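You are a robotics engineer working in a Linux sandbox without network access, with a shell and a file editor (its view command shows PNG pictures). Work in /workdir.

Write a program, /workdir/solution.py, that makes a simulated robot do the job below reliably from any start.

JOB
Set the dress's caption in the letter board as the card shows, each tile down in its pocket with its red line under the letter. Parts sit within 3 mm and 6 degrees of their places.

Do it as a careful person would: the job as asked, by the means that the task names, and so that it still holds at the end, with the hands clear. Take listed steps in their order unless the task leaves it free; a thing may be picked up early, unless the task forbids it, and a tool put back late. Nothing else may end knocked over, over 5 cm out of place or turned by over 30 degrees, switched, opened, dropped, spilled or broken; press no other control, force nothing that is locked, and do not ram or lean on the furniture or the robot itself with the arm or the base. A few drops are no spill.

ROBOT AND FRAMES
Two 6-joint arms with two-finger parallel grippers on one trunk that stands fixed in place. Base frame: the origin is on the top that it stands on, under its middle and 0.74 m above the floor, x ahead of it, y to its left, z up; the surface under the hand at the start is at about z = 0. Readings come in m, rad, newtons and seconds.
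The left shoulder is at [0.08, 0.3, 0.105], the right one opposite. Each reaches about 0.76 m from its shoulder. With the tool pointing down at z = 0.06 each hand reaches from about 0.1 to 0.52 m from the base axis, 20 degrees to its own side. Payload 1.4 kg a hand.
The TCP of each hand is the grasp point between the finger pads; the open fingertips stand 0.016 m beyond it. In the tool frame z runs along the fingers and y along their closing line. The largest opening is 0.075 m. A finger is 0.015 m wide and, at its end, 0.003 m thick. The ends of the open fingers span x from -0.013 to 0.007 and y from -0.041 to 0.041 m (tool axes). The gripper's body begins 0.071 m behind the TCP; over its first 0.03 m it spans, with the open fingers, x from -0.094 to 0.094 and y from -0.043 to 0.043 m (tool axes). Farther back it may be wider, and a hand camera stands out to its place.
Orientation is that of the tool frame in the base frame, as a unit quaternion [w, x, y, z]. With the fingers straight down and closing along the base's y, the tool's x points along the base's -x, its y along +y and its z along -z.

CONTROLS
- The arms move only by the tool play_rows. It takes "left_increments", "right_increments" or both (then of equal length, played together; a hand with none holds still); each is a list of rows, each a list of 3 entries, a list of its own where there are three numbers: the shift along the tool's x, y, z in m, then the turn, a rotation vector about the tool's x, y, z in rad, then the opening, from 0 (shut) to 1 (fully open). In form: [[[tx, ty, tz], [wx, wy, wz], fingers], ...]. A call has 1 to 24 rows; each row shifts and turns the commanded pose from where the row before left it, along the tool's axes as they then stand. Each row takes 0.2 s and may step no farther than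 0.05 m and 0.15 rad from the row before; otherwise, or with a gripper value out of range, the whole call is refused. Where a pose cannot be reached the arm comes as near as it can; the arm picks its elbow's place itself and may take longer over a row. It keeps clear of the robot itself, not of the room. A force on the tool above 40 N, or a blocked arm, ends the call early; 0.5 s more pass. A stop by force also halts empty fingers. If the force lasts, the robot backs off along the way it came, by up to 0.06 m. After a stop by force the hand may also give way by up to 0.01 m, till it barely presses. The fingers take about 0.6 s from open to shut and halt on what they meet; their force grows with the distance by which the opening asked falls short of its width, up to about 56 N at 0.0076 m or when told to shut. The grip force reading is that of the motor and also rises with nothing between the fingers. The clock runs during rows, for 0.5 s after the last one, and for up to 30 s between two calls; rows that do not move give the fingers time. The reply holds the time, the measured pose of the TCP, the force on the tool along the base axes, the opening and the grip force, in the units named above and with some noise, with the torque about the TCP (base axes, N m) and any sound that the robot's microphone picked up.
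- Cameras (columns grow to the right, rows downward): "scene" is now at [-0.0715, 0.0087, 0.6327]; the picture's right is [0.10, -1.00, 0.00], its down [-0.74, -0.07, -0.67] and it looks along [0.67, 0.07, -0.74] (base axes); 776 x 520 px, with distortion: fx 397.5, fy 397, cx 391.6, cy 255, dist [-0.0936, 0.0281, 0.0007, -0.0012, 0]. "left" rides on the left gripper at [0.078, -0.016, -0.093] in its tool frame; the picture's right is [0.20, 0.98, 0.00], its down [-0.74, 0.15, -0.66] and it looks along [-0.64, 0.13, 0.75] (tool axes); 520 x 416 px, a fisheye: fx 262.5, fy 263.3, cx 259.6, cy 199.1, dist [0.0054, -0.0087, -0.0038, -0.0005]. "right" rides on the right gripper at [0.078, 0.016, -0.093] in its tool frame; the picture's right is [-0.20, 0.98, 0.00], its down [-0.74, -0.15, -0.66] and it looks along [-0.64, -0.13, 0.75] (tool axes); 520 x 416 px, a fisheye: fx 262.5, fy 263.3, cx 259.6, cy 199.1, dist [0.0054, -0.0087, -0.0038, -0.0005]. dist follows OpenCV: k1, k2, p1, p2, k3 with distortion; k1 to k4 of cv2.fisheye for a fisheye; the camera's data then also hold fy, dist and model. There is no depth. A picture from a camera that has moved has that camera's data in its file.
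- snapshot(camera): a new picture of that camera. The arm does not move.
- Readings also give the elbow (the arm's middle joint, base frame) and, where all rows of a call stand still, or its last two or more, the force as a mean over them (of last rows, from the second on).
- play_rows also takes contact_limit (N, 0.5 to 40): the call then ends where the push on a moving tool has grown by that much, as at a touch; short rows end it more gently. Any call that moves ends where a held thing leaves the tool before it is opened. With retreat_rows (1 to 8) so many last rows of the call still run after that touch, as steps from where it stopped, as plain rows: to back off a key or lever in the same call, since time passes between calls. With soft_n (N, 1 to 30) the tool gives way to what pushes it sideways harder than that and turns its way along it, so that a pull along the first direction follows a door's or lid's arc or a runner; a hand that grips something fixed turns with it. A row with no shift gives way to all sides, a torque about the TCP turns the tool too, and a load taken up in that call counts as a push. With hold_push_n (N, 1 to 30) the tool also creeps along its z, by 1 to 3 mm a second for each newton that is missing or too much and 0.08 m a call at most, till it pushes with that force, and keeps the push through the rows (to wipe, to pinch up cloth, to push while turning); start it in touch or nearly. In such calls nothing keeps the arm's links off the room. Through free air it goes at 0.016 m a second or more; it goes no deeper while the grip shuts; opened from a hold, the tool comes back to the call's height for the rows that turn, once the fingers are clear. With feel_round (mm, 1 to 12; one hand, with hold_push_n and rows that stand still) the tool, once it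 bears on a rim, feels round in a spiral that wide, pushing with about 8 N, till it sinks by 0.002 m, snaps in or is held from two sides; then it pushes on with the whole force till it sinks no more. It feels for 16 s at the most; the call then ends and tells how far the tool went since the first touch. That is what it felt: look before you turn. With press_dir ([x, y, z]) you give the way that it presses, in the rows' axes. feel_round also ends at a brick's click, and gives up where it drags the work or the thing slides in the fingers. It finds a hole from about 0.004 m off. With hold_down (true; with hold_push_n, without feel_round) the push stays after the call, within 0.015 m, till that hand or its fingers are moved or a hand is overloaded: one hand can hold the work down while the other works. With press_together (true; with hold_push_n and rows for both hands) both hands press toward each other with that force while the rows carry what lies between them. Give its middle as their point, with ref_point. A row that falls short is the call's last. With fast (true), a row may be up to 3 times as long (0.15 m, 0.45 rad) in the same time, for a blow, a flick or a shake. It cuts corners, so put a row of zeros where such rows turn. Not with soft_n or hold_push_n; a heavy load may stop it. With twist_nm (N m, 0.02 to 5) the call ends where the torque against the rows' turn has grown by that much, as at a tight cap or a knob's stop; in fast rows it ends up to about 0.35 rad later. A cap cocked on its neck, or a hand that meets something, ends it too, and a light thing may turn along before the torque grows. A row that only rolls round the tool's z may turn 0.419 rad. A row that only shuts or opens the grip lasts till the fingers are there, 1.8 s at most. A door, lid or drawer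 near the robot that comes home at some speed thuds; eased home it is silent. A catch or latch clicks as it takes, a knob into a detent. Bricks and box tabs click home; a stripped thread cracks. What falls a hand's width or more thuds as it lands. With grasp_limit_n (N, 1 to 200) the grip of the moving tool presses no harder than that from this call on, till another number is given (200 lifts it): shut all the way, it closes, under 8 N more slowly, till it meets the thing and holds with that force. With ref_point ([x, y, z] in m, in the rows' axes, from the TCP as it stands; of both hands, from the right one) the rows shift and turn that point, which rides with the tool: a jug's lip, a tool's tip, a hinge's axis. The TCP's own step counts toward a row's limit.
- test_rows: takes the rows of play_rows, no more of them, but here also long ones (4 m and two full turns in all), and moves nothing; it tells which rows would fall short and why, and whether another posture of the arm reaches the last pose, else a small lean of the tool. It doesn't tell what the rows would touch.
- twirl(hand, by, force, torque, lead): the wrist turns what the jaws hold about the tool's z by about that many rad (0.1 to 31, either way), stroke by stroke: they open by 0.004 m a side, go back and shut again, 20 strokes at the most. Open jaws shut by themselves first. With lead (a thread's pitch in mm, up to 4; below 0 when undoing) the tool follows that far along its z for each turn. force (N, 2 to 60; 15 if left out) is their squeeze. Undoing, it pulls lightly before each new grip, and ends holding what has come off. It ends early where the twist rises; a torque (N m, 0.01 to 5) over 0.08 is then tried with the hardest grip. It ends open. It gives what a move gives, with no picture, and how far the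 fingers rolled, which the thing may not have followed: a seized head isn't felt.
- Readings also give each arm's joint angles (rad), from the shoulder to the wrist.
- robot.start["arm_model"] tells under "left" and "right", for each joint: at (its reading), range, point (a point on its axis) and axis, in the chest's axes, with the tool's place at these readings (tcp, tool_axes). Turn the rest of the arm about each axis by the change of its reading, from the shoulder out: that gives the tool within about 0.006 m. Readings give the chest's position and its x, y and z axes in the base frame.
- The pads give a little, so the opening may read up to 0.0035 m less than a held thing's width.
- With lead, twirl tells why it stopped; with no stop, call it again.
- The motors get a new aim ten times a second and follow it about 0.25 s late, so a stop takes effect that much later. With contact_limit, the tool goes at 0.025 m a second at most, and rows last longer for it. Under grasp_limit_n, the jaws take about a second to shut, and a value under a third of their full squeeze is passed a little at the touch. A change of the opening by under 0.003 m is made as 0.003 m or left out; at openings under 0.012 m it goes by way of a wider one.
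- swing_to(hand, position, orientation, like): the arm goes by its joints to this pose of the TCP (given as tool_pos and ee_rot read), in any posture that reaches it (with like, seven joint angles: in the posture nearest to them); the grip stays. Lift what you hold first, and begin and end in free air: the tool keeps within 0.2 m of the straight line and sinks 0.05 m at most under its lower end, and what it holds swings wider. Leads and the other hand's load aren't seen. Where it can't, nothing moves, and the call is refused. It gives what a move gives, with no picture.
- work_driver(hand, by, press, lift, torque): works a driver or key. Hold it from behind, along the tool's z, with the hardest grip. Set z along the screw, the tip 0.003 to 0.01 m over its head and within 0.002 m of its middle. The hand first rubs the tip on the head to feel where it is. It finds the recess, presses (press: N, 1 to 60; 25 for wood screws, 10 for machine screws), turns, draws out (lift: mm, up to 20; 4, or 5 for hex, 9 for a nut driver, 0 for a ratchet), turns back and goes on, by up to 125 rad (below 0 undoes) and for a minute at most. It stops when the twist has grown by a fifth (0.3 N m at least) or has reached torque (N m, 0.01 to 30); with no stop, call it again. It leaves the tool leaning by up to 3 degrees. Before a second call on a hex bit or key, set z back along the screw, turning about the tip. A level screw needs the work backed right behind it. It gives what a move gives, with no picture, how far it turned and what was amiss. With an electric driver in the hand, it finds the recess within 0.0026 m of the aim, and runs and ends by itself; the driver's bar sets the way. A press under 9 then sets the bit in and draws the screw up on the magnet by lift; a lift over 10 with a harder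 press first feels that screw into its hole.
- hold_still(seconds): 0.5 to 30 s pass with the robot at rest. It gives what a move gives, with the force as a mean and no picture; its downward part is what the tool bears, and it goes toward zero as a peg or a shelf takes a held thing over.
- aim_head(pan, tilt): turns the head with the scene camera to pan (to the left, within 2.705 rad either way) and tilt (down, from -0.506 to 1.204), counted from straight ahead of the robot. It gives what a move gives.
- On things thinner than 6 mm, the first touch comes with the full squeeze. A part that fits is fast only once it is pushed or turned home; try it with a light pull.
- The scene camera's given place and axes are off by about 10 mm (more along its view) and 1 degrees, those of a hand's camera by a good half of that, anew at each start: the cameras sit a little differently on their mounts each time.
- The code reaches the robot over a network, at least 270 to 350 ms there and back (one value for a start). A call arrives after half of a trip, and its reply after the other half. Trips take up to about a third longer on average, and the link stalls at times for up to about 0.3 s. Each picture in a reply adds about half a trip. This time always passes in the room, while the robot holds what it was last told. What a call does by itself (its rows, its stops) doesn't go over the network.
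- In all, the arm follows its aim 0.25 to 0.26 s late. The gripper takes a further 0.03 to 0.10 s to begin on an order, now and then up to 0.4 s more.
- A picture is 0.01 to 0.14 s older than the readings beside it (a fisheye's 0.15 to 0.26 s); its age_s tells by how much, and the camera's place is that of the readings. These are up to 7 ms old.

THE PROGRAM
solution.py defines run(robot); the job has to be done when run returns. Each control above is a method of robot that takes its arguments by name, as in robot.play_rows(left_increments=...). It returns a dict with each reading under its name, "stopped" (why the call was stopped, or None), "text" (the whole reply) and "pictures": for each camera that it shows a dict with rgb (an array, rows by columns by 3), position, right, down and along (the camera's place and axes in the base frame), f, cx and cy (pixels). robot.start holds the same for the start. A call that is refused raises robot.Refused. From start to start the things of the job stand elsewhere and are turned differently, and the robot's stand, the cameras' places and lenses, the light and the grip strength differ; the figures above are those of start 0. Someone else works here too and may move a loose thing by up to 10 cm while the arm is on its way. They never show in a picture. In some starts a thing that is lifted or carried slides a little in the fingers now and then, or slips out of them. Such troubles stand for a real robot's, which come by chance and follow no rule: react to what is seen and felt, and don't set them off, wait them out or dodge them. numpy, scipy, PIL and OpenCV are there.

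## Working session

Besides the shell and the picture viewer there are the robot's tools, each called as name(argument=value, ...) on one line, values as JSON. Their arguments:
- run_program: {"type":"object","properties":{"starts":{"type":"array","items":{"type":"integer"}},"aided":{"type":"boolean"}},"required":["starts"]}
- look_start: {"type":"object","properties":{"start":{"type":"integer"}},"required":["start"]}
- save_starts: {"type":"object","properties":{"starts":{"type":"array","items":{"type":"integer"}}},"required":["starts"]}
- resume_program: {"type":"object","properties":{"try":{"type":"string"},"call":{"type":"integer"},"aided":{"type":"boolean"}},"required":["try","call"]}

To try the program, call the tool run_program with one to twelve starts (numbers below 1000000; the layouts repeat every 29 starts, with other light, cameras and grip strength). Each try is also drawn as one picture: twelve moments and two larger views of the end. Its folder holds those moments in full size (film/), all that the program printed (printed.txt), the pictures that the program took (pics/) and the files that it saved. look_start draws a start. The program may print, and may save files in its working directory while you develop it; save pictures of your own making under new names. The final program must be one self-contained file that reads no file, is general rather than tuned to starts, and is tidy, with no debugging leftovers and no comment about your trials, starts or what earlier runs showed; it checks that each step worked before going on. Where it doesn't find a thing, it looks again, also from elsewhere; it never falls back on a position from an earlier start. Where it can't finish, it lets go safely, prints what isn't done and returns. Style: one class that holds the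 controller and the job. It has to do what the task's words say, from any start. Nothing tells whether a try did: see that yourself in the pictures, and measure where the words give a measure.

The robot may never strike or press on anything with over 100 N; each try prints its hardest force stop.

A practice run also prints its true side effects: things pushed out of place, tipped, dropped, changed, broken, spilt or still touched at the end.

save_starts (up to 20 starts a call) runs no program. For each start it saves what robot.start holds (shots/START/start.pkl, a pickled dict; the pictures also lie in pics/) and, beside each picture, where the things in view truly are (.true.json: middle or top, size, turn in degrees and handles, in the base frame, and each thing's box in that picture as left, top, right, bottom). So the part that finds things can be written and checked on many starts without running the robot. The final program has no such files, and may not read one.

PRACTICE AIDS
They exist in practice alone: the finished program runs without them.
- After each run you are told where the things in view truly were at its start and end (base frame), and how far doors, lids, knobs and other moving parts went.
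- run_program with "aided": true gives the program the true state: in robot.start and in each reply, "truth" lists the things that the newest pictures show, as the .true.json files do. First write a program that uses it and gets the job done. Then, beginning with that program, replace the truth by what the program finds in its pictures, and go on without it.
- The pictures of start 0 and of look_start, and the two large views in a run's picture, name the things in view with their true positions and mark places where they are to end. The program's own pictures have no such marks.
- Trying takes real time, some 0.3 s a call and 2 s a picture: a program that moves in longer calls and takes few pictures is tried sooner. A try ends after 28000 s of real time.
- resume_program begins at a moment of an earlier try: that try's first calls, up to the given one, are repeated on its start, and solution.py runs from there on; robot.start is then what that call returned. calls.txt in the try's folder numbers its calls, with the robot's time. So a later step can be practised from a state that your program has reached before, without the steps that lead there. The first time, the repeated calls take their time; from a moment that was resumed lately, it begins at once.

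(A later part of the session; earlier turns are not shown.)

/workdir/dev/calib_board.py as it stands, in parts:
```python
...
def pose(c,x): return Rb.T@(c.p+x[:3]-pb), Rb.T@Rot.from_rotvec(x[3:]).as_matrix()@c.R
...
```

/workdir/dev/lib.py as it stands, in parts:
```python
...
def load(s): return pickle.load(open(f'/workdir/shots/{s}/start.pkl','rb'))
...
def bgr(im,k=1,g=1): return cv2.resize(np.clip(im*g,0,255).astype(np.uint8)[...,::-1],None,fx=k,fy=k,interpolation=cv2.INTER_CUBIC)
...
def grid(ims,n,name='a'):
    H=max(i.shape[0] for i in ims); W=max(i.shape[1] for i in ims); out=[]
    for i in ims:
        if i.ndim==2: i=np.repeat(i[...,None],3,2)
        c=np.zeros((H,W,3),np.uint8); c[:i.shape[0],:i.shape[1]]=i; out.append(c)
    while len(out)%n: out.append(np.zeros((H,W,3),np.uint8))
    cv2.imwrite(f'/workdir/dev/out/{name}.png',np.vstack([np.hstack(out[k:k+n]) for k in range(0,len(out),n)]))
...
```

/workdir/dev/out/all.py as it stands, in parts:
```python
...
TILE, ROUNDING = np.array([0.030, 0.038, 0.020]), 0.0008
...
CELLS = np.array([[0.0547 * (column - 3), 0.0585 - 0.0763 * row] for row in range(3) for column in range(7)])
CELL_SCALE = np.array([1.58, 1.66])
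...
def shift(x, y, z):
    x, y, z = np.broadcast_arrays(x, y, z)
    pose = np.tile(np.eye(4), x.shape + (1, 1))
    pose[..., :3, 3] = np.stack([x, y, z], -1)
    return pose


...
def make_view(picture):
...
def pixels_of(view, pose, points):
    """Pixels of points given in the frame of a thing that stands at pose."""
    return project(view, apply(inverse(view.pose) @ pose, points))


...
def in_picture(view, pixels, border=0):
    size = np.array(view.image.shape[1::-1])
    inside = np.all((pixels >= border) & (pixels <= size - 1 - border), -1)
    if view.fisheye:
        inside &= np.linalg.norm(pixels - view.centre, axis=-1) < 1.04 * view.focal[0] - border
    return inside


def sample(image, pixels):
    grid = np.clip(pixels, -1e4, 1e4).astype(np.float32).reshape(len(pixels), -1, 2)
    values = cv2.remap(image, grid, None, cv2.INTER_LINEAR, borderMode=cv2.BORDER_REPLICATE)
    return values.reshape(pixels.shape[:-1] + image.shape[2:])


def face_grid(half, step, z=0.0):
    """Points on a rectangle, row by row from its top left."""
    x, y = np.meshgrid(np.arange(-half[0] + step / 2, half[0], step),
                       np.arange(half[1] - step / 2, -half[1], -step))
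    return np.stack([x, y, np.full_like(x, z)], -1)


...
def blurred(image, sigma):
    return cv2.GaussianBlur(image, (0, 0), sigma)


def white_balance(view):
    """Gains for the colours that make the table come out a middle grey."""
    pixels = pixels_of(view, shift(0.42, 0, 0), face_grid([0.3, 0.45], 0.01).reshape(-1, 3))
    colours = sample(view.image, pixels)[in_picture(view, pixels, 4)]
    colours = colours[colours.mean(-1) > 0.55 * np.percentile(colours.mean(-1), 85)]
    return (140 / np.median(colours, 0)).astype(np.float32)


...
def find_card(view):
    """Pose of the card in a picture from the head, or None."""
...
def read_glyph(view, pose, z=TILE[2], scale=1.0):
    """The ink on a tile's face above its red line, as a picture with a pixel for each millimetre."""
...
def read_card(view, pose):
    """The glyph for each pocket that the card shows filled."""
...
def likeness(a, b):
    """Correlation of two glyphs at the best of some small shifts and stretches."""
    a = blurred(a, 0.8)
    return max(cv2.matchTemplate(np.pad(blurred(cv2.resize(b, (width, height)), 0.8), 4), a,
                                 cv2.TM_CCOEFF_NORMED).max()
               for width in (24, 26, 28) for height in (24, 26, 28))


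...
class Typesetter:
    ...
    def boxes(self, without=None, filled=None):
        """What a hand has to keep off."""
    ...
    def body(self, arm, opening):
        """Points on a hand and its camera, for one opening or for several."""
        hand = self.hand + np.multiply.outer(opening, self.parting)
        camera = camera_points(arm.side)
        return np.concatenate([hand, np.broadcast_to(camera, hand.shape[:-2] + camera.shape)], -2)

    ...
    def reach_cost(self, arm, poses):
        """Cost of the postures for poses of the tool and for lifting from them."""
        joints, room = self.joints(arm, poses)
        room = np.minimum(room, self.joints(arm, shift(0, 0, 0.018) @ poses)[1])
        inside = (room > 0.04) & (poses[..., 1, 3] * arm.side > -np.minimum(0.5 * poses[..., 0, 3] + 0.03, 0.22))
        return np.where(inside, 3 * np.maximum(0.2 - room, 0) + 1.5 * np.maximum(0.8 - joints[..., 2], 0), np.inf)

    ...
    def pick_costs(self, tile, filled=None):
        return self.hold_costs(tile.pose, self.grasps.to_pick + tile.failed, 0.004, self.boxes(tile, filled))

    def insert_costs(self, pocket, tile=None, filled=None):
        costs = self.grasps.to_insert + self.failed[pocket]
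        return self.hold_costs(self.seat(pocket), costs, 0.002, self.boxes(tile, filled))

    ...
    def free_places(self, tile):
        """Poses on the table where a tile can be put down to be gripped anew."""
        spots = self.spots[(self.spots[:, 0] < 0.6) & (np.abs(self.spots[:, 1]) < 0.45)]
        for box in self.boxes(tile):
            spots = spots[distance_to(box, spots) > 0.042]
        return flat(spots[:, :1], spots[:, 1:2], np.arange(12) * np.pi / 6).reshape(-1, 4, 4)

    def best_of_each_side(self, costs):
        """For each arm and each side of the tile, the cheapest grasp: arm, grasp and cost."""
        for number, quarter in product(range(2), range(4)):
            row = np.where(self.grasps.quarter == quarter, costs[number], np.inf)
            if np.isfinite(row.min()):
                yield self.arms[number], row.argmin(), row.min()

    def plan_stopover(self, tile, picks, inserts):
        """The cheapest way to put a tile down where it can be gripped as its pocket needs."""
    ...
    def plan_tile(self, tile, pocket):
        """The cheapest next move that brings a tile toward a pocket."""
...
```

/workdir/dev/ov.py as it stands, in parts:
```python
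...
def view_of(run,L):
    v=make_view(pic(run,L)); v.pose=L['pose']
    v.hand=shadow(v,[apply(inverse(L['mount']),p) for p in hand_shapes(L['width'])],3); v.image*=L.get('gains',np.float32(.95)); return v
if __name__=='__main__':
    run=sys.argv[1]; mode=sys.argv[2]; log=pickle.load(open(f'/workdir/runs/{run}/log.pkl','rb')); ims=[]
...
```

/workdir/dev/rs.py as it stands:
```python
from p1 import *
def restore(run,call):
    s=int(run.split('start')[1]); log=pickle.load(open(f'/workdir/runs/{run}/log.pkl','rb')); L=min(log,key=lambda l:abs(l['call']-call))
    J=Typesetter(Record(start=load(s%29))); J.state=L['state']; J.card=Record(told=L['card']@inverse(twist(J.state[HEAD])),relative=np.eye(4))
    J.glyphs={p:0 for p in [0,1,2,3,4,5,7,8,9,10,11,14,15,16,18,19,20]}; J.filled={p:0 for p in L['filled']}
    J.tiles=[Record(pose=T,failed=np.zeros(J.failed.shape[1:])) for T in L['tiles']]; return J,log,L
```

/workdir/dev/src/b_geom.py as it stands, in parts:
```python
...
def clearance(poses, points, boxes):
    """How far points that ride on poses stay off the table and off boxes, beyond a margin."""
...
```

View /workdir/dev/out/a.png

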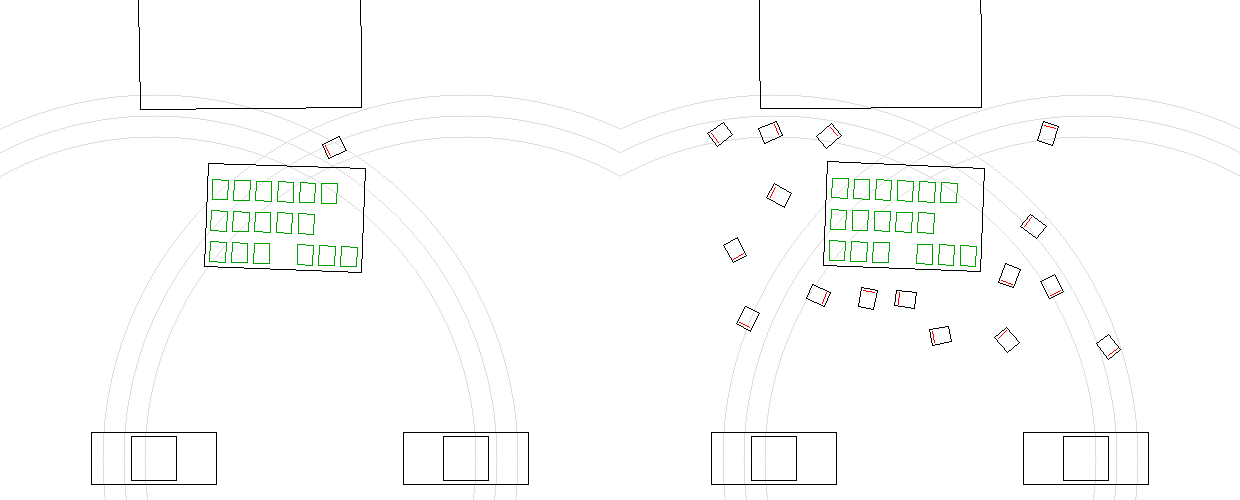

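```bash
cd /workdir/dev; cat > q11.py <<'E'
from rs import *
for call in (330,760):
  J,log,L=restore('022_start99',call)
  t=min(J.tiles,key=lambda t:np.hypot(t.pose[0,3]-.659,t.pose[1,3]+.047)); print(t.pose[:3,3])
  picks=J.pick_costs(t); ins=J.insert_costs(9,t); print(picks.min(1),ins.min(1))
  G=J.grasps
  for a,g,c in J.best_of_each_side(picks): print('pick',a.name,G.quarter[g],np.degrees(np.arccos(-G.pose[g,2,2])).round(),np.degrees(np.arcsin(G.pose[g,2,1])).round(),round(c,2))
  for a,g,c in J.best_of_each_side(ins): print('ins',a.name,G.quarter[g],np.degrees(np.arccos(-G.pose[g,2,2])).round(),round(c,2))
  print(J.plan_stopover(t,picks,ins).cost, J.plan_tile(t,9).cost)
  for a,g,c in J.best_of_each_side(picks):
    pl=J.free_places(t); rc=J.reach_cost(a,pl@G.pose[g]); ok=np.isfinite(rc); print(ok.sum())
    if ok.sum():
        gap=clearance(pl[ok]@G.pose[g],J.body(a,G.width[g]+.016),J.boxes(t)); print(np.sort(gap)[::-1][:5], clearance((t.pose@G.pose[g])[None],J.body(a,G.width[g]+.008),J.boxes(t)))
E
python3 q11.py; cat src/b_geom.py
```

```text
[ 0.6586 -0.0467 -0.0002]
[   inf 0.9425] [0.0538 1.5887]
pick right 2 45.0 0.0 0.94
ins left 0 25.0 0.44
ins left 1 15.0 0.28
ins left 2 15.0 0.05
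ins right 1 43.0 1.59
ins right 2 49.0 2.04
2.319880718136573 2.319880718136573
1089
[0.0086 0.0086 0.0086 0.0086 0.0086] [0.0023]
[ 0.6586 -0.0467 -0.0002]
[   inf 0.9025] [0.0538 1.6397]
pick right 2 45.0 0.0 0.9
ins left 0 25.0 0.44
ins left 1 15.0 0.28
ins left 2 15.0 0.05
ins right 1 43.0 1.64
ins right 2 49.0 2.03
2.2794873683225454 2.2794873683225454
1407
[0.0086 0.0086 0.0086 0.0086 0.0086] [0.0028]


# ---------------------------------------------------------------- poses and kinematics

def shift(x, y, z):
    x, y, z = np.broadcast_arrays(x, y, z)
    pose = np.tile(np.eye(4), x.shape + (1, 1))
    pose[..., :3, 3] = np.stack([x, y, z], -1)
    return pose


def turn(axis, angle):
    angle = np.asarray(angle, float)
    i, j = {"x": (1, 2), "y": (2, 0), "z": (0, 1)}[axis]
    pose = np.tile(np.eye(4), angle.shape + (1, 1))
    pose[..., i, i] = pose[..., j, j] = np.cos(angle)
    pose[..., j, i] = np.sin(angle)
    pose[..., i, j] = -np.sin(angle)
    return pose


def flat(x, y, yaw, z=0.0):
    return shift(x, y, z) @ turn("z", yaw)


def twist(vectors):
    """The pose for a shift and a rotation vector."""
    vectors = np.asarray(vectors, float)
    pose = shift(*vectors[..., :3].T)
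    pose[..., :3, :3] = Rotation.from_rotvec(vectors[..., 3:]).as_matrix()
    return pose


def untwist(pose):
    return np.concatenate([pose[:3, 3], Rotation.from_matrix(pose[:3, :3]).as_rotvec()])


def inverse(pose):
    return np.linalg.inv(pose)


def apply(pose, points):
    return points @ np.swapaxes(pose[..., :3, :3], -1, -2) + pose[..., None, :3, 3]


def yaw_of(pose):
    return np.arctan2(pose[..., 1, 0], pose[..., 0, 0])


def lean_of(pose):
    return np.arccos(np.clip(pose[..., 2, 2], -1, 1))


def levelled(pose, z=0.0):
    return flat(pose[0, 3], pose[1, 3], yaw_of(pose), z)


def apart(a, b):
    """Distance between two poses as seen from above."""
    return np.linalg.norm(a[..., :2, 3] - b[..., :2, 3], axis=-1)


def forward(side, q):
    """Pose of the TCP at the joint angles q."""
    q = np.moveaxis(np.asarray(q, float), -1, 0)
    return (flat(0.06, 0.3 * side, q[0], 0.105) @ shift(0.02, 0, 0) @ turn("y", q[1])
            @ shift(0, 0, UPPER_ARM) @ turn("y", q[2] - np.pi / 2)
            @ shift(FOREARM[0], 0, FOREARM[1]) @ turn("y", q[3]) @ shift(WRIST, 0, 0)
            @ turn("z", q[4]) @ turn("x", q[5]) @ shift(*HAND) @ turn("y", np.pi / 2))


def backward(side, pose):
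    """Joint angles for a pose of the TCP; out of reach, the elbow comes out straight."""
    wrist = pose @ (turn("y", -np.pi / 2) @ shift(*-np.array(HAND)))
    x, y, z = np.moveaxis(wrist[..., :3, 3] - [0.06, 0.3 * side, 0.105], -1, 0)
    pan = np.arctan2(y, x)
    m = turn("z", -pan) @ wrist
    pitch = np.arctan2(-m[..., 2, 0], m[..., 0, 0])
    out, up = np.hypot(x, y) - 0.02 - WRIST * np.cos(pitch), z + WRIST * np.sin(pitch)
    span, fore = np.hypot(out, up), np.hypot(*FOREARM)
    bend = np.arccos(np.clip((span ** 2 - UPPER_ARM ** 2 - fore ** 2) / (2 * UPPER_ARM * fore), -1, 1))
    shoulder = np.arctan2(out, up) - np.arctan2(fore * np.sin(bend), UPPER_ARM + fore * np.cos(bend))
    elbow = bend + np.arctan2(FOREARM[1], FOREARM[0])
    return np.stack([pan, shoulder, elbow, pitch - shoulder - elbow + np.pi / 2,
                     np.arcsin(np.clip(m[..., 1, 0], -1, 1)), np.arctan2(-m[..., 1, 2], m[..., 1, 1])], -1)


def room_in_range(q):
    return np.minimum(q - JOINT_RANGE[:, 0], JOINT_RANGE[:, 1] - q).min(-1)


def kept_in_range(q):
    """The joint angles brought into their range; too straight an elbow draws the hand back, not down."""
    lacking = np.maximum(JOINT_RANGE[2, 0] - q[..., 2:3], 0)
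    return np.clip(q + lacking * [0, -0.49, 1, -0.51, 0, 0], *JOINT_RANGE.T)


def aimed(heading, tilt, roll=0.0):
    """Orientation of a hand whose fingers point down, tilted toward the heading, away from its camera."""
    return turn("z", heading) @ turn("y", np.pi - np.asarray(tilt)) @ turn("z", roll)


def box_corners(size):
    return np.array([[x, y, z] for x in (-0.5, 0.5) for y in (-0.5, 0.5) for z in (0, 1)]) * size


# ---------------------------------------------------------------- grasps and clearance

def hand_points():
    """Points on a shut hand, how they part as it opens, and the distance each is to keep."""
    points = []
    for z in (0.016, 0.011, 0.005, -0.002, -0.01, -0.02, -0.03, -0.045, -0.06):
        back = np.interp(-z, (-0.016, 0.01, 0.045, 0.06), (-0.006, -0.028, -0.068, -0.095))
        front, thick = 0.007 + 0.1 * (0.016 - z), 0.003 + 0.27 * (0.016 - z)
        points += [[x, jaw * y, z, jaw / 2] for jaw in (1, -1) for y in (0, thick)
                   for x in np.linspace(back, front, 3 if z > 0 else 5)]
    points += [[x, y, z, 0] for x in np.linspace(-0.095, 0.01, 5) for y in (-0.045, 0, 0.045)
               for z in (-0.062, -0.09)]
    points += [[radius * np.cos(angle) - 0.044, radius * np.sin(angle), z, 0] for angle in np.arange(8) * np.pi / 4
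               for z, radius in [(-0.13, 0.035), (-0.18, 0.05), (-0.24, 0.055)]]
    points = np.array(points)
    return points[:, :3], np.outer(points[:, 3], [0, 1, 0])


def camera_points(side):
    """Points on the camera of a hand and on its bracket."""
    case = (box_corners([0.024, 0.024, 0.024]) - [0, 0, 0.012]) @ turn("y", -0.72)[:3, :3].T
    bracket = [[x, y, -0.095] for x in (0.03, 0.06) for y in (-0.025, 0.025)]
    return np.concatenate([case + [0.087, -0.018 * side, -0.1035], bracket])


def distance_to(box, points):
    pose, size = box
    return (np.abs(apply(inverse(pose), points) - [0, 0, size[2] / 2]) - np.asarray(size) / 2).max(-1)


def clearance(poses, points, boxes):
    """How far points that ride on poses stay off the table and off boxes, beyond a margin."""
    placed = apply(poses, points)
    gap = placed[..., 2].copy()
    for box in boxes:
        near = distance_to(box, poses[:, :3, 3]) < 0.2
        gap[near] = np.minimum(gap[near], distance_to(box, placed[near]))
    return (gap - 0.025 * np.linalg.norm(points, axis=-1)).min(-1)


def grasp_table():
    """Ways to hold a tile: the tool's pose in the tile's frame, the width gripped, and their costs.

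    Square grasps can set a tile in a pocket.  Askew ones reach farther, and only fetch it.
    """
    square = product([*range(-25, 45, 5), 43, 46, 49], [0], [0], (0, 0.005, 0.01, 0.014))
    askew = product((40, 45, 49, 53, 57), range(-30, 31, 10), (-24, -16, -8, 0, 8, 16, 24), (0.005, 0.01, 0.014))
    outline = np.column_stack([rectangle(TILE[:2] / 2, (9, 9), 1)[0], np.full(36, TILE[2] - 0.004)])
    rows = []
    for (*angles, short), quarter in product([*square, *askew], range(4)):
        tilt, skew, roll = np.radians(angles)
        height = TIP_HEIGHT + 0.016 * np.cos(tilt) + 0.007 * abs(np.sin(tilt))
        pose = (turn("z", quarter * np.pi / 2) @ flat(-short, 0, skew)
                @ shift(-0.008 * np.sin(tilt), 0, height) @ aimed(0, tilt, roll))
        spanned = apply(inverse(pose), outline)
        width = 2 * np.abs(spanned[spanned[:, 2] < 0.021, 1]).max()
        off_square = np.arccos(min(abs(pose[1 - quarter % 2, 1]), 1))
        if short <= TILE[quarter % 2] / 2 - 0.0045 and off_square < 0.55 and width < 0.06:
            to_pick = 0.6 * tilt ** 2 + 40 * short + 2 * off_square + 3 * abs(roll)
            to_insert = np.inf if skew or roll else 3 * abs(tilt) ** 3 + 0.2 * (quarter % 2)
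            rows.append((pose, width, quarter, to_pick, to_insert))
    return Record(**dict(zip(("pose", "width", "quarter", "to_pick", "to_insert"), map(np.array, zip(*rows)))))


def squared(grip):
    """A tile's pose in the tool frame once the shutting fingers have centred and squared it."""
    axis = grip[:3, np.argmax(np.abs(grip[1, :3]))]
    middle = (grip @ shift(0, 0, TILE[2] / 2))[:3, 3]
    rotation = Rotation.align_vectors([0, np.sign(axis[1]), 0], axis)[0].as_rotvec()
    return shift(*middle * [1, 0, 1]) @ twist([0, 0, 0, *rotation]) @ shift(*-middle) @ grip
```

```bash
cd /workdir/dev; cat src/d_find.py; ls /workdir/runs/022_start99/ /workdir/runs/022_start99/pics | head -20; cat lib.py
```

```text
# ---------------------------------------------------------------- finding things

def green_outlines(view):
    """Hulls of the large dark green patches in a picture, for several ideas of green."""
    image = blurred(view.image, 1)
    for least in (0.15, 0.22, 0.3, 0.1):
        mask = ((greenness(image) > least) & (image.mean(-1) < 100)).astype(np.uint8)
        for mask in (mask, cv2.morphologyEx(mask, cv2.MORPH_OPEN, np.ones((3, 3)))):
            contours = cv2.findContours(mask, cv2.RETR_LIST, cv2.CHAIN_APPROX_NONE)[0]
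            hulls = sorted(map(cv2.convexHull, contours), key=cv2.contourArea, reverse=True)
            yield from (hull[:, 0] for hull in hulls[:6] if cv2.contourArea(hull) > 1500)


def find_board(view, model, hidden):
    """Fit of the board, wherever it lies in a picture from the head, or None."""
    best = None
    for hull in green_outlines(view):
        centre, size, angle = cv2.minAreaRect(on_plane(view, hull, BOARD_TOP).astype(np.float32))
        if np.abs(np.sort(size)[::-1] / (2 * BOARD_HALF) - 1).max() > 0.3:
            continue
        for flip in (0, np.pi):
            guess = flat(*centre, np.radians(angle) + flip + np.pi / 2 * (size[0] < size[1]))
            fit = search_model(view, guess, model, [0.008, 0.008, 0.004, 0.01, 0.01, 0.02], 4, hidden)
            if best is None or fit.count > best.count:
                best = fit
        if best.share > 0.75:
            break
    return best if best and best.share > 0.5 and board_agrees(view, best.pose, hidden) else None


def board_agrees(view, pose, hidden):
    """Whether the board ends where pose says; a fit can be off by a whole pocket."""
    eye = (inverse(pose) @ view.pose)[:3, 3]
    points, normals = rectangle(BOARD_HALF, (20, 20), 0.9)
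    facing = ((eye[:2] - points) * normals).sum(1) > 0
    outer, *inner = (pixels_of(view, pose, np.column_stack([points + out * normals, BOARD_TOP * ~(facing & (out > 0))]))
                     for out in (0.01, -0.002, -0.022))
    visible = np.linalg.norm(inner[0] - outer, axis=1) > 3
    for pixels in (inner[0], outer):
        visible &= in_picture(view, pixels, 4) & (sample(hidden, pixels) == 0)
    wrong = sample(view.image, np.array(inner))[..., 0].min(0) > 0.7 * sample(view.image, outer)[:, 0]
    wrong, visible = ((flags & visible).reshape(4, 20).sum(1) for flags in (wrong, visible))
    return not np.any((visible >= 6) & (wrong > 0.65 * visible))


def find_card(view):
    """Pose of the card in a picture from the head, or None."""
    points, normals = rectangle(PANEL_HALF, (30, 30), 0.9)
    edges = level_edges(points, 0, -normals, DARKER)
    corners = np.array([[-1, 1, 0], [1, 1, 0], [1, -1, 0], [-1, -1, 0]]) * np.append(PANEL_HALF, 0)
    for hull in green_outlines(view):
        way = rays(view, hull)[:, :2]
        quad = np.array([way[np.argmax(way @ corner)] for corner in [(-1, -1), (1, -1), (1, 1), (-1, 1)]])
        solved, rotation, place = cv2.solvePnP(corners, quad, np.eye(3), None, flags=cv2.SOLVEPNP_IPPE)
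        if not solved or not np.isfinite(rotation).all():
            continue
        guess = view.pose @ twist(np.concatenate([place, rotation])[:, 0])
        fit = fit_model(view, guess, lambda eye: edges, [0.02] * 3 + [0.1] * 3, (8, 5, 3, 2))
        foot = apply(fit.pose, corners[2:])[:, 2]
        if fit.share > 0.75 and 0.7 < lean_of(fit.pose) < 1.5 and np.abs(foot).max() < 0.05:
            return fit.pose
    return None


def read_glyph(view, pose, z=TILE[2], scale=1.0):
    """The ink on a tile's face above its red line, as a picture with a pixel for each millimetre."""
    points = face_grid([0.013, 0.013], 0.0005, z) + [0, 0.003, 0]
    points[..., :2] *= scale
    face = sample(view.image, pixels_of(view, pose, points)).mean(-1)
    face = cv2.resize(face, None, fx=0.5, fy=0.5, interpolation=cv2.INTER_AREA)
    return np.clip(1 - face / np.percentile(face, 85), 0, 1)


def read_card(view, pose):
    """The glyph for each pocket that the card shows filled."""
    glyphs = {}
    for pocket, centre in enumerate(CELLS):
        cell = pose @ shift(*centre, 0)
        face = sample(view.image, pixels_of(view, cell, face_grid([0.02, 0.026], 0.002)))
        if np.percentile(face.mean(-1), 75) > 90:
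            glyphs[pocket] = read_glyph(view, cell, 0, CELL_SCALE)
    return glyphs


def likeness(a, b):
    """Correlation of two glyphs at the best of some small shifts and stretches."""
    a = blurred(a, 0.8)
    return max(cv2.matchTemplate(np.pad(blurred(cv2.resize(b, (width, height)), 0.8), 4), a,
                                 cv2.TM_CCOEFF_NORMED).max()
               for width in (24, 26, 28) for height in (24, 26, 28))


def red_lines(view, hidden):
    """Pixels of each red patch in a picture."""
    red = redness(blurred(view.image, 0.7)) * (hidden == 0)
    labels, _ = ndimage.label(red > 0.16, np.ones((3, 3)))
    for label, window in enumerate(ndimage.find_objects(labels), 1):
        patch = red[window] * (labels[window] == label)
        rows, columns = np.nonzero(patch > 0.5 * patch.max())
        if patch.max() > 0.22 and 5 <= len(rows) < 4000:
            yield np.column_stack([columns + window[1].start, rows + window[0].start])


def learn_print(view, pose):
    """What is printed on a tile: the ink at points of its face, and the edges of its glyph."""
    points = face_grid(TILE[:2] / 2 - 0.001, 0.00025, TILE[2])
    face = sample(view.image, pixels_of(view, pose, points))[..., 1] + 1
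    ink = 1 - face / blurred(cv2.dilate(face, np.ones((33, 33))), 12)
    glyph = (ink > 0.55 * np.percentile(ink, 95)) & (points[..., 1] > BAR_Y + 0.003)
    glyph[:4] = glyph[:, :4] = glyph[:, -4:] = False
    contours = cv2.findContours(glyph.astype(np.uint8), cv2.RETR_LIST, cv2.CHAIN_APPROX_NONE)[0]
    columns, rows = np.concatenate([np.zeros((0, 1, 2), int), *contours])[::12, 0].T
    ink = blurred(ink, 2)
    down, right = (slope[rows, columns] for slope in np.gradient(ink))
    inward = np.column_stack([right, -down]) / (np.hypot(right, down)[:, None] + 1e-9)
    edges = level_edges(points[rows, columns, :2], TILE[2], inward, DARKER)
    points = points[3::7, 3::7].reshape(-1, 3)
    x, y = 50 * points[:, :2].T
    shading = np.linalg.qr(np.column_stack([x ** 0, x, y, x * x, x * y, y * y]))[0]
    return Record(points=points, ink=ink[3::7, 3::7].ravel(), shading=shading, edges=edges)


def print_match(view, poses, printed):
    """Correlation of a tile's print with what a picture shows of its face, apart from shading."""
    seen = -np.log(sample(view.image[..., 1], pixels_of(view, poses, printed.points)) + 15)
    seen, ink = (values - values @ printed.shading @ printed.shading.T for values in (seen, printed.ink))
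    return seen @ ink / (np.linalg.norm(seen, axis=-1) * np.linalg.norm(ink) + 1e-9)


def seek_print(view, pose, printed, sigma):
    """The pose near a given one at which a picture best shows a tile's print."""
    random = np.random.default_rng(0)
    steps = np.concatenate([np.zeros((1, 6)), random.normal(0, 1.3, (300, 6))])
    for _ in range(4):
        poses = pose @ shift(0, 0, TILE[2]) @ twist(steps * sigma) @ shift(0, 0, -TILE[2])
        order = np.argsort(0.006 * (steps ** 2).sum(1) - print_match(view, poses, printed))[:14]
        steps = np.concatenate([steps[order[:4]], steps[order[0]] + random.multivariate_normal(
            np.zeros(6), 0.5 * np.cov(steps[order].T), 120)])
    return poses[order[0]]


def side_is_plain(view, pose, lowest):
    """Whether a picture shows one even colour where a tile at pose turns a side to the camera."""
    eye = (inverse(pose) @ view.pose)[:3, 3]
    out = np.sign(eye) * (np.arange(3) == np.argmax(np.abs(eye[:2])))
    points = TILE * [out / 2 + out[[1, 0, 2]] * along + [0, 0, height]
                     for along, height in product(np.linspace(-0.3, 0.3, 7), np.linspace(0.15, 0.85, 7))]
    points = points[points[:, 2] > min(lowest + 0.002 - pose[2, 3], TILE[2] / 2)]
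    dark, light = np.percentile(sample(view.image, pixels_of(view, pose, points)).mean(-1), (10, 90))
    return dark > 0.6 * light


def fit_tile(view, pose, hidden, sigma, printed=None, lowest=-1.0):
    """Refine the pose of a tile by its edges above the lowest height, and by its print if that is known."""
    def model(eye):
        edges = tile_edges(eye)
        edges = edges[apply(pose, edges[:, :3])[:, 2] > lowest]
        return np.concatenate([edges, printed.edges]) if by_print else edges

    eye = (inverse(pose) @ view.pose)[:3, 3]
    by_print = printed is not None and shows_face(eye)
    start = seek_print(view, pose, printed, sigma) if by_print else pose
    radii = (3, 2, 2) if by_print or np.linalg.norm(eye) > 0.2 else (6, 4, 3, 2)
    fit = fit_model(view, pose, model, sigma, radii, hidden, (0, 0, TILE[2]), start)
    if by_print:
        match = print_match(view, fit.pose[None], printed)[0]
    else:
        match = shows_face(eye) or side_is_plain(view, fit.pose, lowest)
    fit.found = fit.share > 0.45 and fit.count > 12 and match > 0.55
    fit.clear = fit.share > 0.7 and fit.count > 20 and match > 0.8
    fit.faceless = not shows_face(eye)
    return fit


def follow_tile(view, pose, hidden, sigma, printed, lowest=-1.0):
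    """Fit of a tile where it is expected or, if it fits much better there, somewhat farther off."""
    best = first = fit_tile(view, pose, hidden, sigma, printed, lowest)
    for step in np.random.default_rng(0).normal(0, 3 * sigma, (14, 6)):
        if best.clear or first.faceless and (first.found or pose[2, 3] < lowest):
            break
        fit = fit_tile(view, pose @ twist(step), hidden, 2 * sigma, printed, lowest)
        if fit.found and fit.count > max(1.2 * first.count * first.found, best.count * best.found):
            best = fit
    return best


def tile_at_line(view, pixels, height, hidden):
    """Fit of the tile that lies face up at a height and has its red line at these pixels."""
    points = on_plane(view, pixels, height + TILE[2])
    spread, axes = np.linalg.eigh(np.cov(points.T))
    if not 0.5 < np.sqrt(3 * spread[1]) / BAR_HALF[0] < 1.6:
        return None
    yaw = np.arctan2(axes[1, 1], axes[0, 1])
    guesses = [flat(*points.mean(0), yaw + flip, height) @ shift(0, -BAR_Y, 0) for flip in (0, np.pi)]
    fits = [fit_tile(view, guess, hidden, PERCHED if height else LYING) for guess in guesses]
    return max(fits, key=lambda fit: fit.share)
/workdir/runs/022_start99/:
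calls.txt
film
film.png
log.pkl
moves.pkl
pics
printed.txt
solution.py
trace.txt

/workdir/runs/022_start99/pics:
000_left.json
000_left.png
000_right.json
000_right.png
000_scene.json
000_scene.png
010_scene.json
010_scene.png
import glob,pickle,json,os,sys,time
open('/workdir/dev/out/all.py','w').write(''.join(open(_f).read() for _f in sorted(glob.glob('/workdir/dev/src/[a-y]_*.py'))))
exec(compile(open('/workdir/dev/out/all.py').read(),'/workdir/dev/out/all.py','exec'))
np.set_printoptions(precision=4,suppress=True,linewidth=170)
def load(s): return pickle.load(open(f'/workdir/shots/{s}/start.pkl','rb'))
def truth(s):
    T={}
    for c in ['scene','left','right']:
        for t in json.load(open(f'/workdir/shots/{s}/pics/000_{c}.true.json'))['things']: T[(t['name'],tuple(t['centre']))]=t
    P=lambda t:flat(t['centre'][0],t['centre'][1],np.radians(t['yaw']))
    return [P(t) for t in T.values() if t['name']=='letter board'][0],[P(t) for t in T.values() if t['name']!='letter board']
def bgr(im,k=1,g=1): return cv2.resize(np.clip(im*g,0,255).astype(np.uint8)[...,::-1],None,fx=k,fy=k,interpolation=cv2.INTER_CUBIC)
def dots(im,uv,k=1,c=(0,0,255),r=1):
    for u in uv.reshape(-1,2):
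        if abs(u).max()<3000: cv2.circle(im,tuple(np.int32(np.round(((u+.5)*k-.5)*8))),r*8,c,-1,cv2.LINE_AA,3)
def grid(ims,n,name='a'):
    H=max(i.shape[0] for i in ims); W=max(i.shape[1] for i in ims); out=[]
    for i in ims:
        if i.ndim==2: i=np.repeat(i[...,None],3,2)
        c=np.zeros((H,W,3),np.uint8); c[:i.shape[0],:i.shape[1]]=i; out.append(c)
    while len(out)%n: out.append(np.zeros((H,W,3),np.uint8))
    cv2.imwrite(f'/workdir/dev/out/{name}.png',np.vstack([np.hstack(out[k:k+n]) for k in range(0,len(out),n)]))
def mm(T): 
    v=untwist(T); return np.round(np.r_[v[:3]*1e3,np.degrees(v[3:])],1)
def scatter(x,y,g=None,xr=None,yr=None,title='',size=(420,280)):
    W,H=size; im=np.full((H,W,3),255,np.uint8); x=np.asarray(x,float); y=np.asarray(y,float)
    xr=xr or (x.min(),x.max()); yr=yr or (y.min(),y.max()); g=np.zeros(len(x),int) if g is None else g
    P=lambda a,b:(int((a-xr[0])/(xr[1]-xr[0])*(W-20)+10),int(H-10-(b-yr[0])/(yr[1]-yr[0])*(H-20)))
    cv2.line(im,P(xr[0],0),P(xr[1],0),(180,)*3); cv2.line(im,P(0,yr[0]),P(0,yr[1]),(180,)*3); cv2.rectangle(im,(0,0),(W-1,H-1),0)
    for a,b,k in zip(x,y,g): cv2.circle(im,P(np.clip(a,*xr),np.clip(b,*yr)),2,[(0,0,255),(0,160,0),(255,0,0),(0,0,0),(200,0,200),(0,160,220)][int(k)%6],-1)
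    cv2.putText(im,f'{title} x{np.round(xr,1)} y{np.round(yr,1)}',(4,14),0,.42,0); return im
```

```bash
cd /workdir/dev; cat src/c_cam.py | head -120; cat ov2.py; ls /workdir/runs/022_start99/pics | wc -l; cat /workdir/runs/022_start99/pics/010_scene.json;  head -20 /workdir/runs/022_start99/calls.txt
```

```text
# ---------------------------------------------------------------- cameras

def make_view(picture):
    axes = np.array([picture["right"], picture["down"], picture["along"]], float).T
    pose = shift(*picture["position"])
    pose[:3, :3] = Rotation.from_matrix(axes).as_matrix()
    return Record(image=picture["rgb"].astype(np.float32), told=pose, pose=pose,
                  focal=np.array([picture["f"], picture["fy"]]),
                  centre=np.array([picture["cx"], picture["cy"]]),
                  dist=np.array(picture["dist"], float), fisheye=picture["model"] == "fisheye")


def project(view, points):
    """Pixels of points given in the camera's frame."""
    x, y, z = np.moveaxis(points, -1, 0)
    if view.fisheye:
        r = np.hypot(x, y) + 1e-12
        angle = np.minimum(np.arctan2(r, z), 1.6)
        gain = angle * np.polyval(np.append(view.dist[::-1], 1), angle ** 2) / r
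        return np.stack([x * gain, y * gain], -1) * view.focal + view.centre
    k1, k2, p1, p2, k3 = view.dist
    x, y = x / np.maximum(z, 1e-3), y / np.maximum(z, 1e-3)
    r2 = x * x + y * y
    gain = np.polyval([k3, k2, k1, 1], np.minimum(r2, 3))
    return np.stack([x * gain + 2 * p1 * x * y + p2 * (r2 + 2 * x * x),
                     y * gain + 2 * p2 * x * y + p1 * (r2 + 2 * y * y)], -1) * view.focal + view.centre


def pixels_of(view, pose, points):
    """Pixels of points given in the frame of a thing that stands at pose."""
    return project(view, apply(inverse(view.pose) @ pose, points))


def rays(view, pixels):
    """Directions, in the camera's frame, in which pixels look."""
    pixels = np.asarray(pixels, float).reshape(-1, 2)
    if view.fisheye:
        m = (pixels - view.centre) / view.focal
        seen = angle = np.hypot(*m.T) + 1e-12
        for _ in range(6):
            angle = seen / np.polyval(np.append(view.dist[::-1], 1), angle ** 2)
        return np.column_stack([m * (np.sin(angle) / seen)[:, None], np.cos(angle)])
    m = cv2.undistortPoints(((pixels - view.centre) / view.focal)[:, None], np.eye(3), view.dist)
    return np.column_stack([m[:, 0], np.ones(len(m))])


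def on_plane(view, pixels, height):
    """Where the rays of pixels meet a level plane."""
    way = rays(view, pixels) @ view.pose[:3, :3].T
    length = (height - view.pose[2, 3]) / np.minimum(way[:, 2], -1e-3)
    return view.pose[:2, 3] + way[:, :2] * length[:, None]


def in_picture(view, pixels, border=0):
    size = np.array(view.image.shape[1::-1])
    inside = np.all((pixels >= border) & (pixels <= size - 1 - border), -1)
    if view.fisheye:
        inside &= np.linalg.norm(pixels - view.centre, axis=-1) < 1.04 * view.focal[0] - border
    return inside


def sample(image, pixels):
    grid = np.clip(pixels, -1e4, 1e4).astype(np.float32).reshape(len(pixels), -1, 2)
    values = cv2.remap(image, grid, None, cv2.INTER_LINEAR, borderMode=cv2.BORDER_REPLICATE)
    return values.reshape(pixels.shape[:-1] + image.shape[2:])


def face_grid(half, step, z=0.0):
    """Points on a rectangle, row by row from its top left."""
    x, y = np.meshgrid(np.arange(-half[0] + step / 2, half[0], step),
                       np.arange(half[1] - step / 2, -half[1], -step))
    return np.stack([x, y, np.full_like(x, z)], -1)


def greenness(colour):
    return (colour[..., 1] - colour[..., 0]) / (colour.mean(-1) + 8)


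def redness(colour):
    return (colour[..., 0] - colour[..., 1]) / (colour.mean(-1) + 20)


def creaminess(colour):
    return ((colour[..., 0] + colour[..., 1]) / 2 - colour[..., 2]) / (colour.mean(-1) + 20)


def blurred(image, sigma):
    return cv2.GaussianBlur(image, (0, 0), sigma)


def white_balance(view):
    """Gains for the colours that make the table come out a middle grey."""
    pixels = pixels_of(view, shift(0.42, 0, 0), face_grid([0.3, 0.45], 0.01).reshape(-1, 3))
    colours = sample(view.image, pixels)[in_picture(view, pixels, 4)]
    colours = colours[colours.mean(-1) > 0.55 * np.percentile(colours.mean(-1), 85)]
    return (140 / np.median(colours, 0)).astype(np.float32)


def shadow(view, shapes, grow=0):
    """Mask of what convex shapes, given as points in the camera's frame, cover in the picture."""
    mask = np.zeros(view.image.shape[:2], np.uint8)
    for points in shapes:
        points = np.concatenate([points, ((points[:, None] + points) / 2).reshape(-1, 3)])
        if points[:, 2].max() > 0.01:
            pixels = np.clip(project(view, points), -2000, 2000).round().astype(np.int32)
            cv2.fillConvexPoly(mask, cv2.convexHull(pixels), 255)
    if grow:
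        mask = cv2.dilate(mask, cv2.getStructuringElement(cv2.MORPH_ELLIPSE, (2 * grow + 1,) * 2))
    return mask


# ---------------------------------------------------------------- fitting models to edges
# A model is an array with a row for each point on an edge: place, direction along the edge,
# direction inward, and the look of the edge.

def rectangle(half, counts, reach=0.75):
    """Points on the sides of a rectangle, with the outward normal at each."""
    points, normals = [], []
from ov import *
ims=[]; mode=sys.argv[1]
for a in sys.argv[2:]:
    s,c=a.split(':'); run=sorted(glob.glob(f'/workdir/runs/*_start{s}'))[-1].split('/')[-1]; log=pickle.load(open(f'/workdir/runs/{run}/log.pkl','rb'))
    L=min(log,key=lambda l:abs(l['call']-int(c))); v=view_of(run,L); im=bgr(v.image,1,1)
    def draw(P,model,col,st=1): dots(im,pixels_of(v,P,model((inverse(P)@v.pose)[:3,3])[::st,:3]),1,col,1)
    if mode!='n':
        draw(L['board'],lambda e:board_edges(e,[p for p in range(21) if p not in L['filled']]),(0,255,255),3)
        for P in L.get('fits',[]): draw(P,tile_edges,(0,0,255),2)
        for P in L['tiles']: draw(P,tile_edges,(255,0,255),3)
        if L['grip'] is not None: draw(L['tool']@L['grip'],tile_edges,(255,0,0),2)
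    im=im[:300,40:480].copy(); cv2.putText(im,a,(2,14),0,.5,(0,0,255)); ims.append(im)
grid(ims,3 if len(ims)!=4 else 2)
572
{"position": [-0.0647, -0.0002, 0.6432], "right": [-0.0014, -1.0, 0.0], "down": [-0.6617, 0.0009, -0.7497], "along": [0.7497, -0.001, -0.6617], "f": 429.8, "cx": 391.6, "cy": 255.0, "fy": 429.2, "dist": [-0.0936, 0.0281, 0.0007, -0.0012, 0], "model": "radial", "age_s": 0.016}1 1.2 s swing_to
2 2.4 s swing_to
3 5.3 s play_rows
4 6.5 s swing_to
5 9.2 s play_rows
6 10.4 s swing_to
7 12.0 s aim_head
8 12.4 s snapshot
9 14.4 s play_rows
10 14.8 s snapshot
11 15.7 s snapshot
12 21.7 s play_rows
13 23.1 s play_rows
14 24.1 s swing_to
15 24.5 s snapshot
16 30.0 s play_rows
17 31.2 s swing_to
18 31.6 s snapshot
19 35.7 s play_rows
20 36.8 s swing_to
```

```bash
cd /workdir/dev; cat ov.py | head -20; cat > r1.py <<'E'
from ov import *
from PIL import Image
def pic(f):
    d=json.load(open(f[:-3]+'json')); d['rgb']=np.array(Image.open(f).convert('RGB')); return make_view(d)
def card_of(run):
    for f in sorted(glob.glob(f'/workdir/runs/{run}/pics/*_scene.png'))[1:]:
        v=pic(f); v.image*=white_balance(v); c=find_card(v)
        if c is not None: return v,c,read_card(v,c)
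if __name__=='__main__':
    run='022_start99'; v,c,G=card_of(run)
    log=pickle.load(open(f'/workdir/runs/{run}/log.pkl','rb'))
    ims=[bgr(np.repeat(255*(1-g[...,None]),3,2),4) for g in G.values()]
    for L in log[-60:]:
        w=view_of(run,L); T=L['tiles'][0] if L['tiles'] else None
        if T is None: continue
        px=pixels_of(w,T,np.array([[0,0,.02]]))
        if in_picture(w,px,20).all() and np.linalg.norm((w.pose-T)[:3,3])<.35:
            g=read_glyph(w,T); s={p:likeness(g,m) for p,m in G.items()}; print(L['call'],[(p,round(float(s[p]),3)) for p in sorted(s,key=s.get)[::-1][:5]]); ims.append(bgr(np.repeat(255*(1-g[...,None]),3,2),4))
    grid(ims,9); cv2.imwrite('out/b.png',bgr(v.image[:260,200:600],3))
E
python3 r1.py
```

```text
from lib import *
_IDX={}
def pic(run,L):
    if run not in _IDX: _IDX[run]=[(f,json.load(open(f))) for f in sorted(glob.glob(f'/workdir/runs/{run}/pics/*.json'),key=lambda f:int(os.path.basename(f).split('_')[0]))]
    f,j=min(_IDX[run],key=lambda x:np.abs(np.array(x[1]['position'])-L['told'][:3,3]).sum()+np.abs(np.array(x[1]['along'])-L['told'][:3,2]).sum()+1e-9*abs(int(os.path.basename(x[0]).split('_')[0])-L['call']))
    j=dict(j); j['rgb']=cv2.imread(f[:-4]+'png')[...,::-1]; return j
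def view_of(run,L):
    v=make_view(pic(run,L)); v.pose=L['pose']
    v.hand=shadow(v,[apply(inverse(L['mount']),p) for p in hand_shapes(L['width'])],3); v.image*=L.get('gains',np.float32(.95)); return v
if __name__=='__main__':
    run=sys.argv[1]; mode=sys.argv[2]; log=pickle.load(open(f'/workdir/runs/{run}/log.pkl','rb')); ims=[]
    for c in map(int,sys.argv[3:]):
        L=min(log,key=lambda l:abs(l['call']-c)); v=view_of(run,L); k=4 if mode=='z' else 1; im=bgr(v.image,k,.9)
        def draw(P,model,col): dots(im,pixels_of(v,P,model((inverse(P)@v.pose)[:3,3])[:,:3]),k,col,1 if k==1 else 2)
        if mode!='n':
            draw(L['board'],lambda e:board_edges(e,[p for p in range(21) if p not in L['filled']]),(0,255,255))
            if L['grip'] is not None: draw(L['tool']@L['grip'],tile_edges,(255,0,0))
            for P in L.get('fits',[]): draw(P,tile_edges,(0,0,255))
            for P in L['tiles']: draw(P,tile_edges,(255,0,255))
        if mode=='z':
706 [(9, 0.969), (4, 0.959), (1, 0.951), (2, 0.819), (14, 0.795)]
718 [(9, 0.952), (1, 0.949), (4, 0.945), (2, 0.82), (14, 0.804)]
750 [(1, 0.985), (4, 0.977), (9, 0.969), (14, 0.77), (16, 0.757)]
771 [(9, 0.943), (1, 0.94), (4, 0.922), (14, 0.777), (20, 0.742)]
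789 [(1, 0.982), (4, 0.975), (9, 0.954), (14, 0.774), (16, 0.755)]
824 [(4, 0.954), (1, 0.948), (9, 0.947), (2, 0.814), (14, 0.801)]
836 [(4, 0.96), (1, 0.96), (9, 0.946), (2, 0.813), (14, 0.801)]
```

View /workdir/dev/out/a.png

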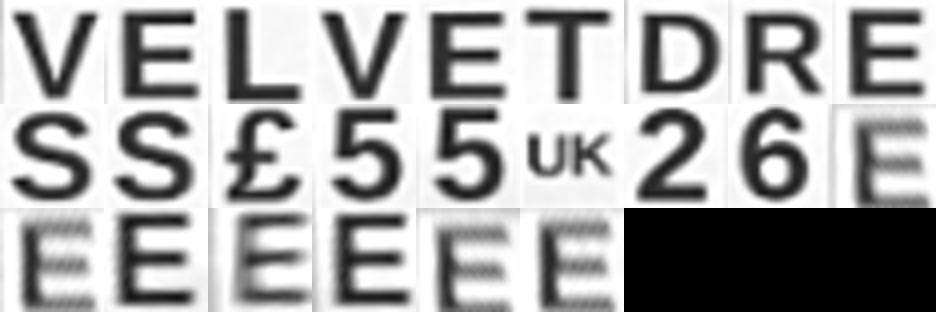

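```bash
cd /workdir/dev; cat > r2.py <<'E'
from r1 import *
N=dict(zip([0,1,2,3,4,5,7,8,9,10,11,14,15,16,18,19,20],'VELVETDRESS£55U26'))
runs=[os.path.basename(os.path.dirname(f)) for f in sorted(glob.glob('/workdir/runs/*/log.pkl'))]
out={}
for run in runs:
    try: r=card_of(run)
    except Exception as e: print(run,e); continue
    if r is None: continue
    v,c,G=r; out[run]=r
    if set(G)!=set(N): print(run,'keys',sorted(G)); continue
    same=[(likeness(G[a],G[b]),N[a]) for a in G for b in G if a!=b and N[a]==N[b]]; diff=[(likeness(G[a],G[b]),N[a]+N[b]) for a in G for b in G if N[a]!=N[b]]
    print(run,'%.3f %s'%min(same),'%.3f %s'%max(diff))
pickle.dump(out,open('out/cards.pkl','wb'))
E
python3 r2.py
```

```text
010_start1 0.958 E 0.908 5S
010_start10 0.946 E 0.909 5S
010_start14 0.972 E 0.909 5S
010_start5 0.958 E 0.914 5S
010_start8 0.959 E 0.908 5S
011_start1 0.961 E 0.915 5S
012_start1 0.961 E 0.915 5S
015_start30 0.958 E 0.899 5S
016_start33 0.970 E 0.913 5S
016_start37 0.957 E 0.911 5S
016_start38 0.961 E 0.925 5S
016_start41 0.960 E 0.916 5S
016_start45 0.955 E 0.924 5S
016_start48 0.961 E 0.911 5S
017_start29 0.962 E 0.913 5S
017_start31 0.963 E 0.905 5S
017_start32 0.965 E 0.923 5S
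017_start34 0.944 E 0.914 5S
017_start35 0.957 E 0.926 5S
017_start36 0.966 E 0.905 56
017_start39 0.970 E 0.924 5S
017_start40 0.970 E 0.910 5S
017_start42 0.959 E 0.911 5S
017_start43 0.954 E 0.917 5S
017_start44 0.962 E 0.908 56
017_start46 0.949 E 0.906 5S
018_start47 0.950 E 0.917 5S
018_start49 0.962 E 0.908 5S
018_start60 0.964 E 0.911 5S
018_start62 0.963 E 0.916 5S
018_start63 0.955 E 0.924 5S
018_start70 0.961 E 0.920 5S
018_start74 0.955 E 0.905 5S
018_start77 0.951 E 0.913 5S
019_start74 0.957 E 0.910 5S
020_start70 0.961 E 0.920 5S
020_start74 0.958 E 0.906 5S
021_start47 0.957 E 0.925 5S
021_start49 0.962 E 0.908 5S
021_start60 0.964 E 0.911 5S
021_start62 0.963 E 0.916 5S
021_start63 0.960 E 0.928 5S
021_start70 0.960 E 0.915 5S
021_start74 0.964 E 0.907 5S
021_start77 0.964 E 0.917 5S
022_start106 0.953 E 0.920 5S
022_start99 0.965 E 0.904 5S
```

```bash
cd /workdir/dev; cat > r3.py <<'E'
from r1 import *
N=dict(zip([0,1,2,3,4,5,7,8,9,10,11,14,15,16,18,19,20],'VELVETDRESS£55U26'))
C=pickle.load(open('out/cards.pkl','rb'))
def rg(view,pose,z=TILE[2],scale=1.0):
    points = face_grid([0.013, 0.013], 0.0005, z) + [0, 0.003, 0]
    points[..., :2] *= scale
    face = sample(view.image, pixels_of(view, pose, points)).mean(-1)
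    return np.clip(1 - face / np.percentile(face, 85), 0, 1)
def lk(a,b,full=False):
    a=blurred(a,1.6); best=(-1,)
    for w,h in product((48,52,56),(48,52,56)):
        r=cv2.matchTemplate(np.pad(blurred(cv2.resize(b,(w,h)),1.6),8),a,cv2.TM_CCOEFF_NORMED); i=np.unravel_index(r.argmax(),r.shape)
        best=max(best,(r.max(),(i[1]-(r.shape[1]-1)/2)/2,(i[0]-(r.shape[0]-1)/2)/2,w,h))
    return best if full else best[0]
if __name__=='__main__':
  S=[];D=[]; t=time.time(); cen={p:[] for p in N}
  for run,(v,c,_) in list(C.items())[::2]:
    G={p:rg(v,c@shift(*CELLS[p],0),0,CELL_SCALE) for p in N}
    S.append(min(lk(G[a],G[b]) for a in G for b in G if a!=b and N[a]==N[b])); D.append(max(lk(G[a],G[b]) for a in G for b in G if N[a]!=N[b]))
    for p in N:
        m=G[p]>.35; ys,xs=np.nonzero(m); cen[p].append([xs.min(),xs.max(),ys.min(),ys.max()])
  print(np.round(S,3),np.round(D,3),time.time()-t)
  for p in N: print(p,N[p],np.mean(cen[p],0).round(1),np.std(cen[p],0).round(1))
E
python3 r3.py
```

```text
[0.989 0.983 0.989 0.988 0.991 0.986 0.985 0.992 0.983 0.982 0.984 0.98  0.988 0.972 0.991 0.987 0.99  0.989 0.99  0.991 0.985 0.981 0.973 0.989] [0.91  0.908 0.915 0.911 0.914 0.922 0.931 0.915 0.921 0.921 0.925 0.911 0.918 0.927 0.924 0.921 0.906 0.904 0.908 0.911 0.914 0.916 0.917 0.902] 25.22967028617859
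0 V [ 7.  47.3  5.5 48.4] [0.5 0.7 0.5 0.5]
1 E [ 8.8 45.6  5.6 48.6] [0.6 0.6 0.6 0.5]
2 L [ 8.9 44.8  4.4 49.9] [0.6 0.9 0.5 0.3]
3 V [ 5.  45.1  5.7 48.5] [0.5 0.9 0.5 0.5]
4 E [ 6.6 43.5  5.6 48.7] [0.5 0.8 0.6 0.5]
5 T [ 2.9 44.   4.2 49.9] [0.5 0.6 0.4 0.4]
7 D [ 9.  46.5  6.2 46.2] [0.  0.8 0.4 0.4]
8 R [ 8.2 45.2  6.2 46.2] [0.4 0.9 0.5 0.4]
9 E [ 8.3 45.   4.6 47.8] [0.5 0.7 0.5 0.5]
10 S [ 6.3 44.   4.5 48.1] [0.5 0.7 0.6 0.6]
11 S [ 5.5 43.5  4.5 48. ] [0.6 0.6 0.5 0.6]
14 £ [ 8.9 44.7  2.5 48. ] [0.4 0.7 0.5 0.5]
15 5 [10.3 43.6  2.2 47.9] [0.5 0.6 0.5 0.5]
16 5 [ 9.7 42.8  2.2 47.9] [0.6 0.6 0.5 0.4]
18 U [ 4.  43.5 15.9 35. ] [0.7 1.  0.8 0.4]
19 2 [ 6.8 39.8  2.4 47.9] [0.7 0.7 0.6 0.3]
20 6 [ 6.2 39.3  2.4 47.7] [0.4 2.5 0.6 0.5]
```

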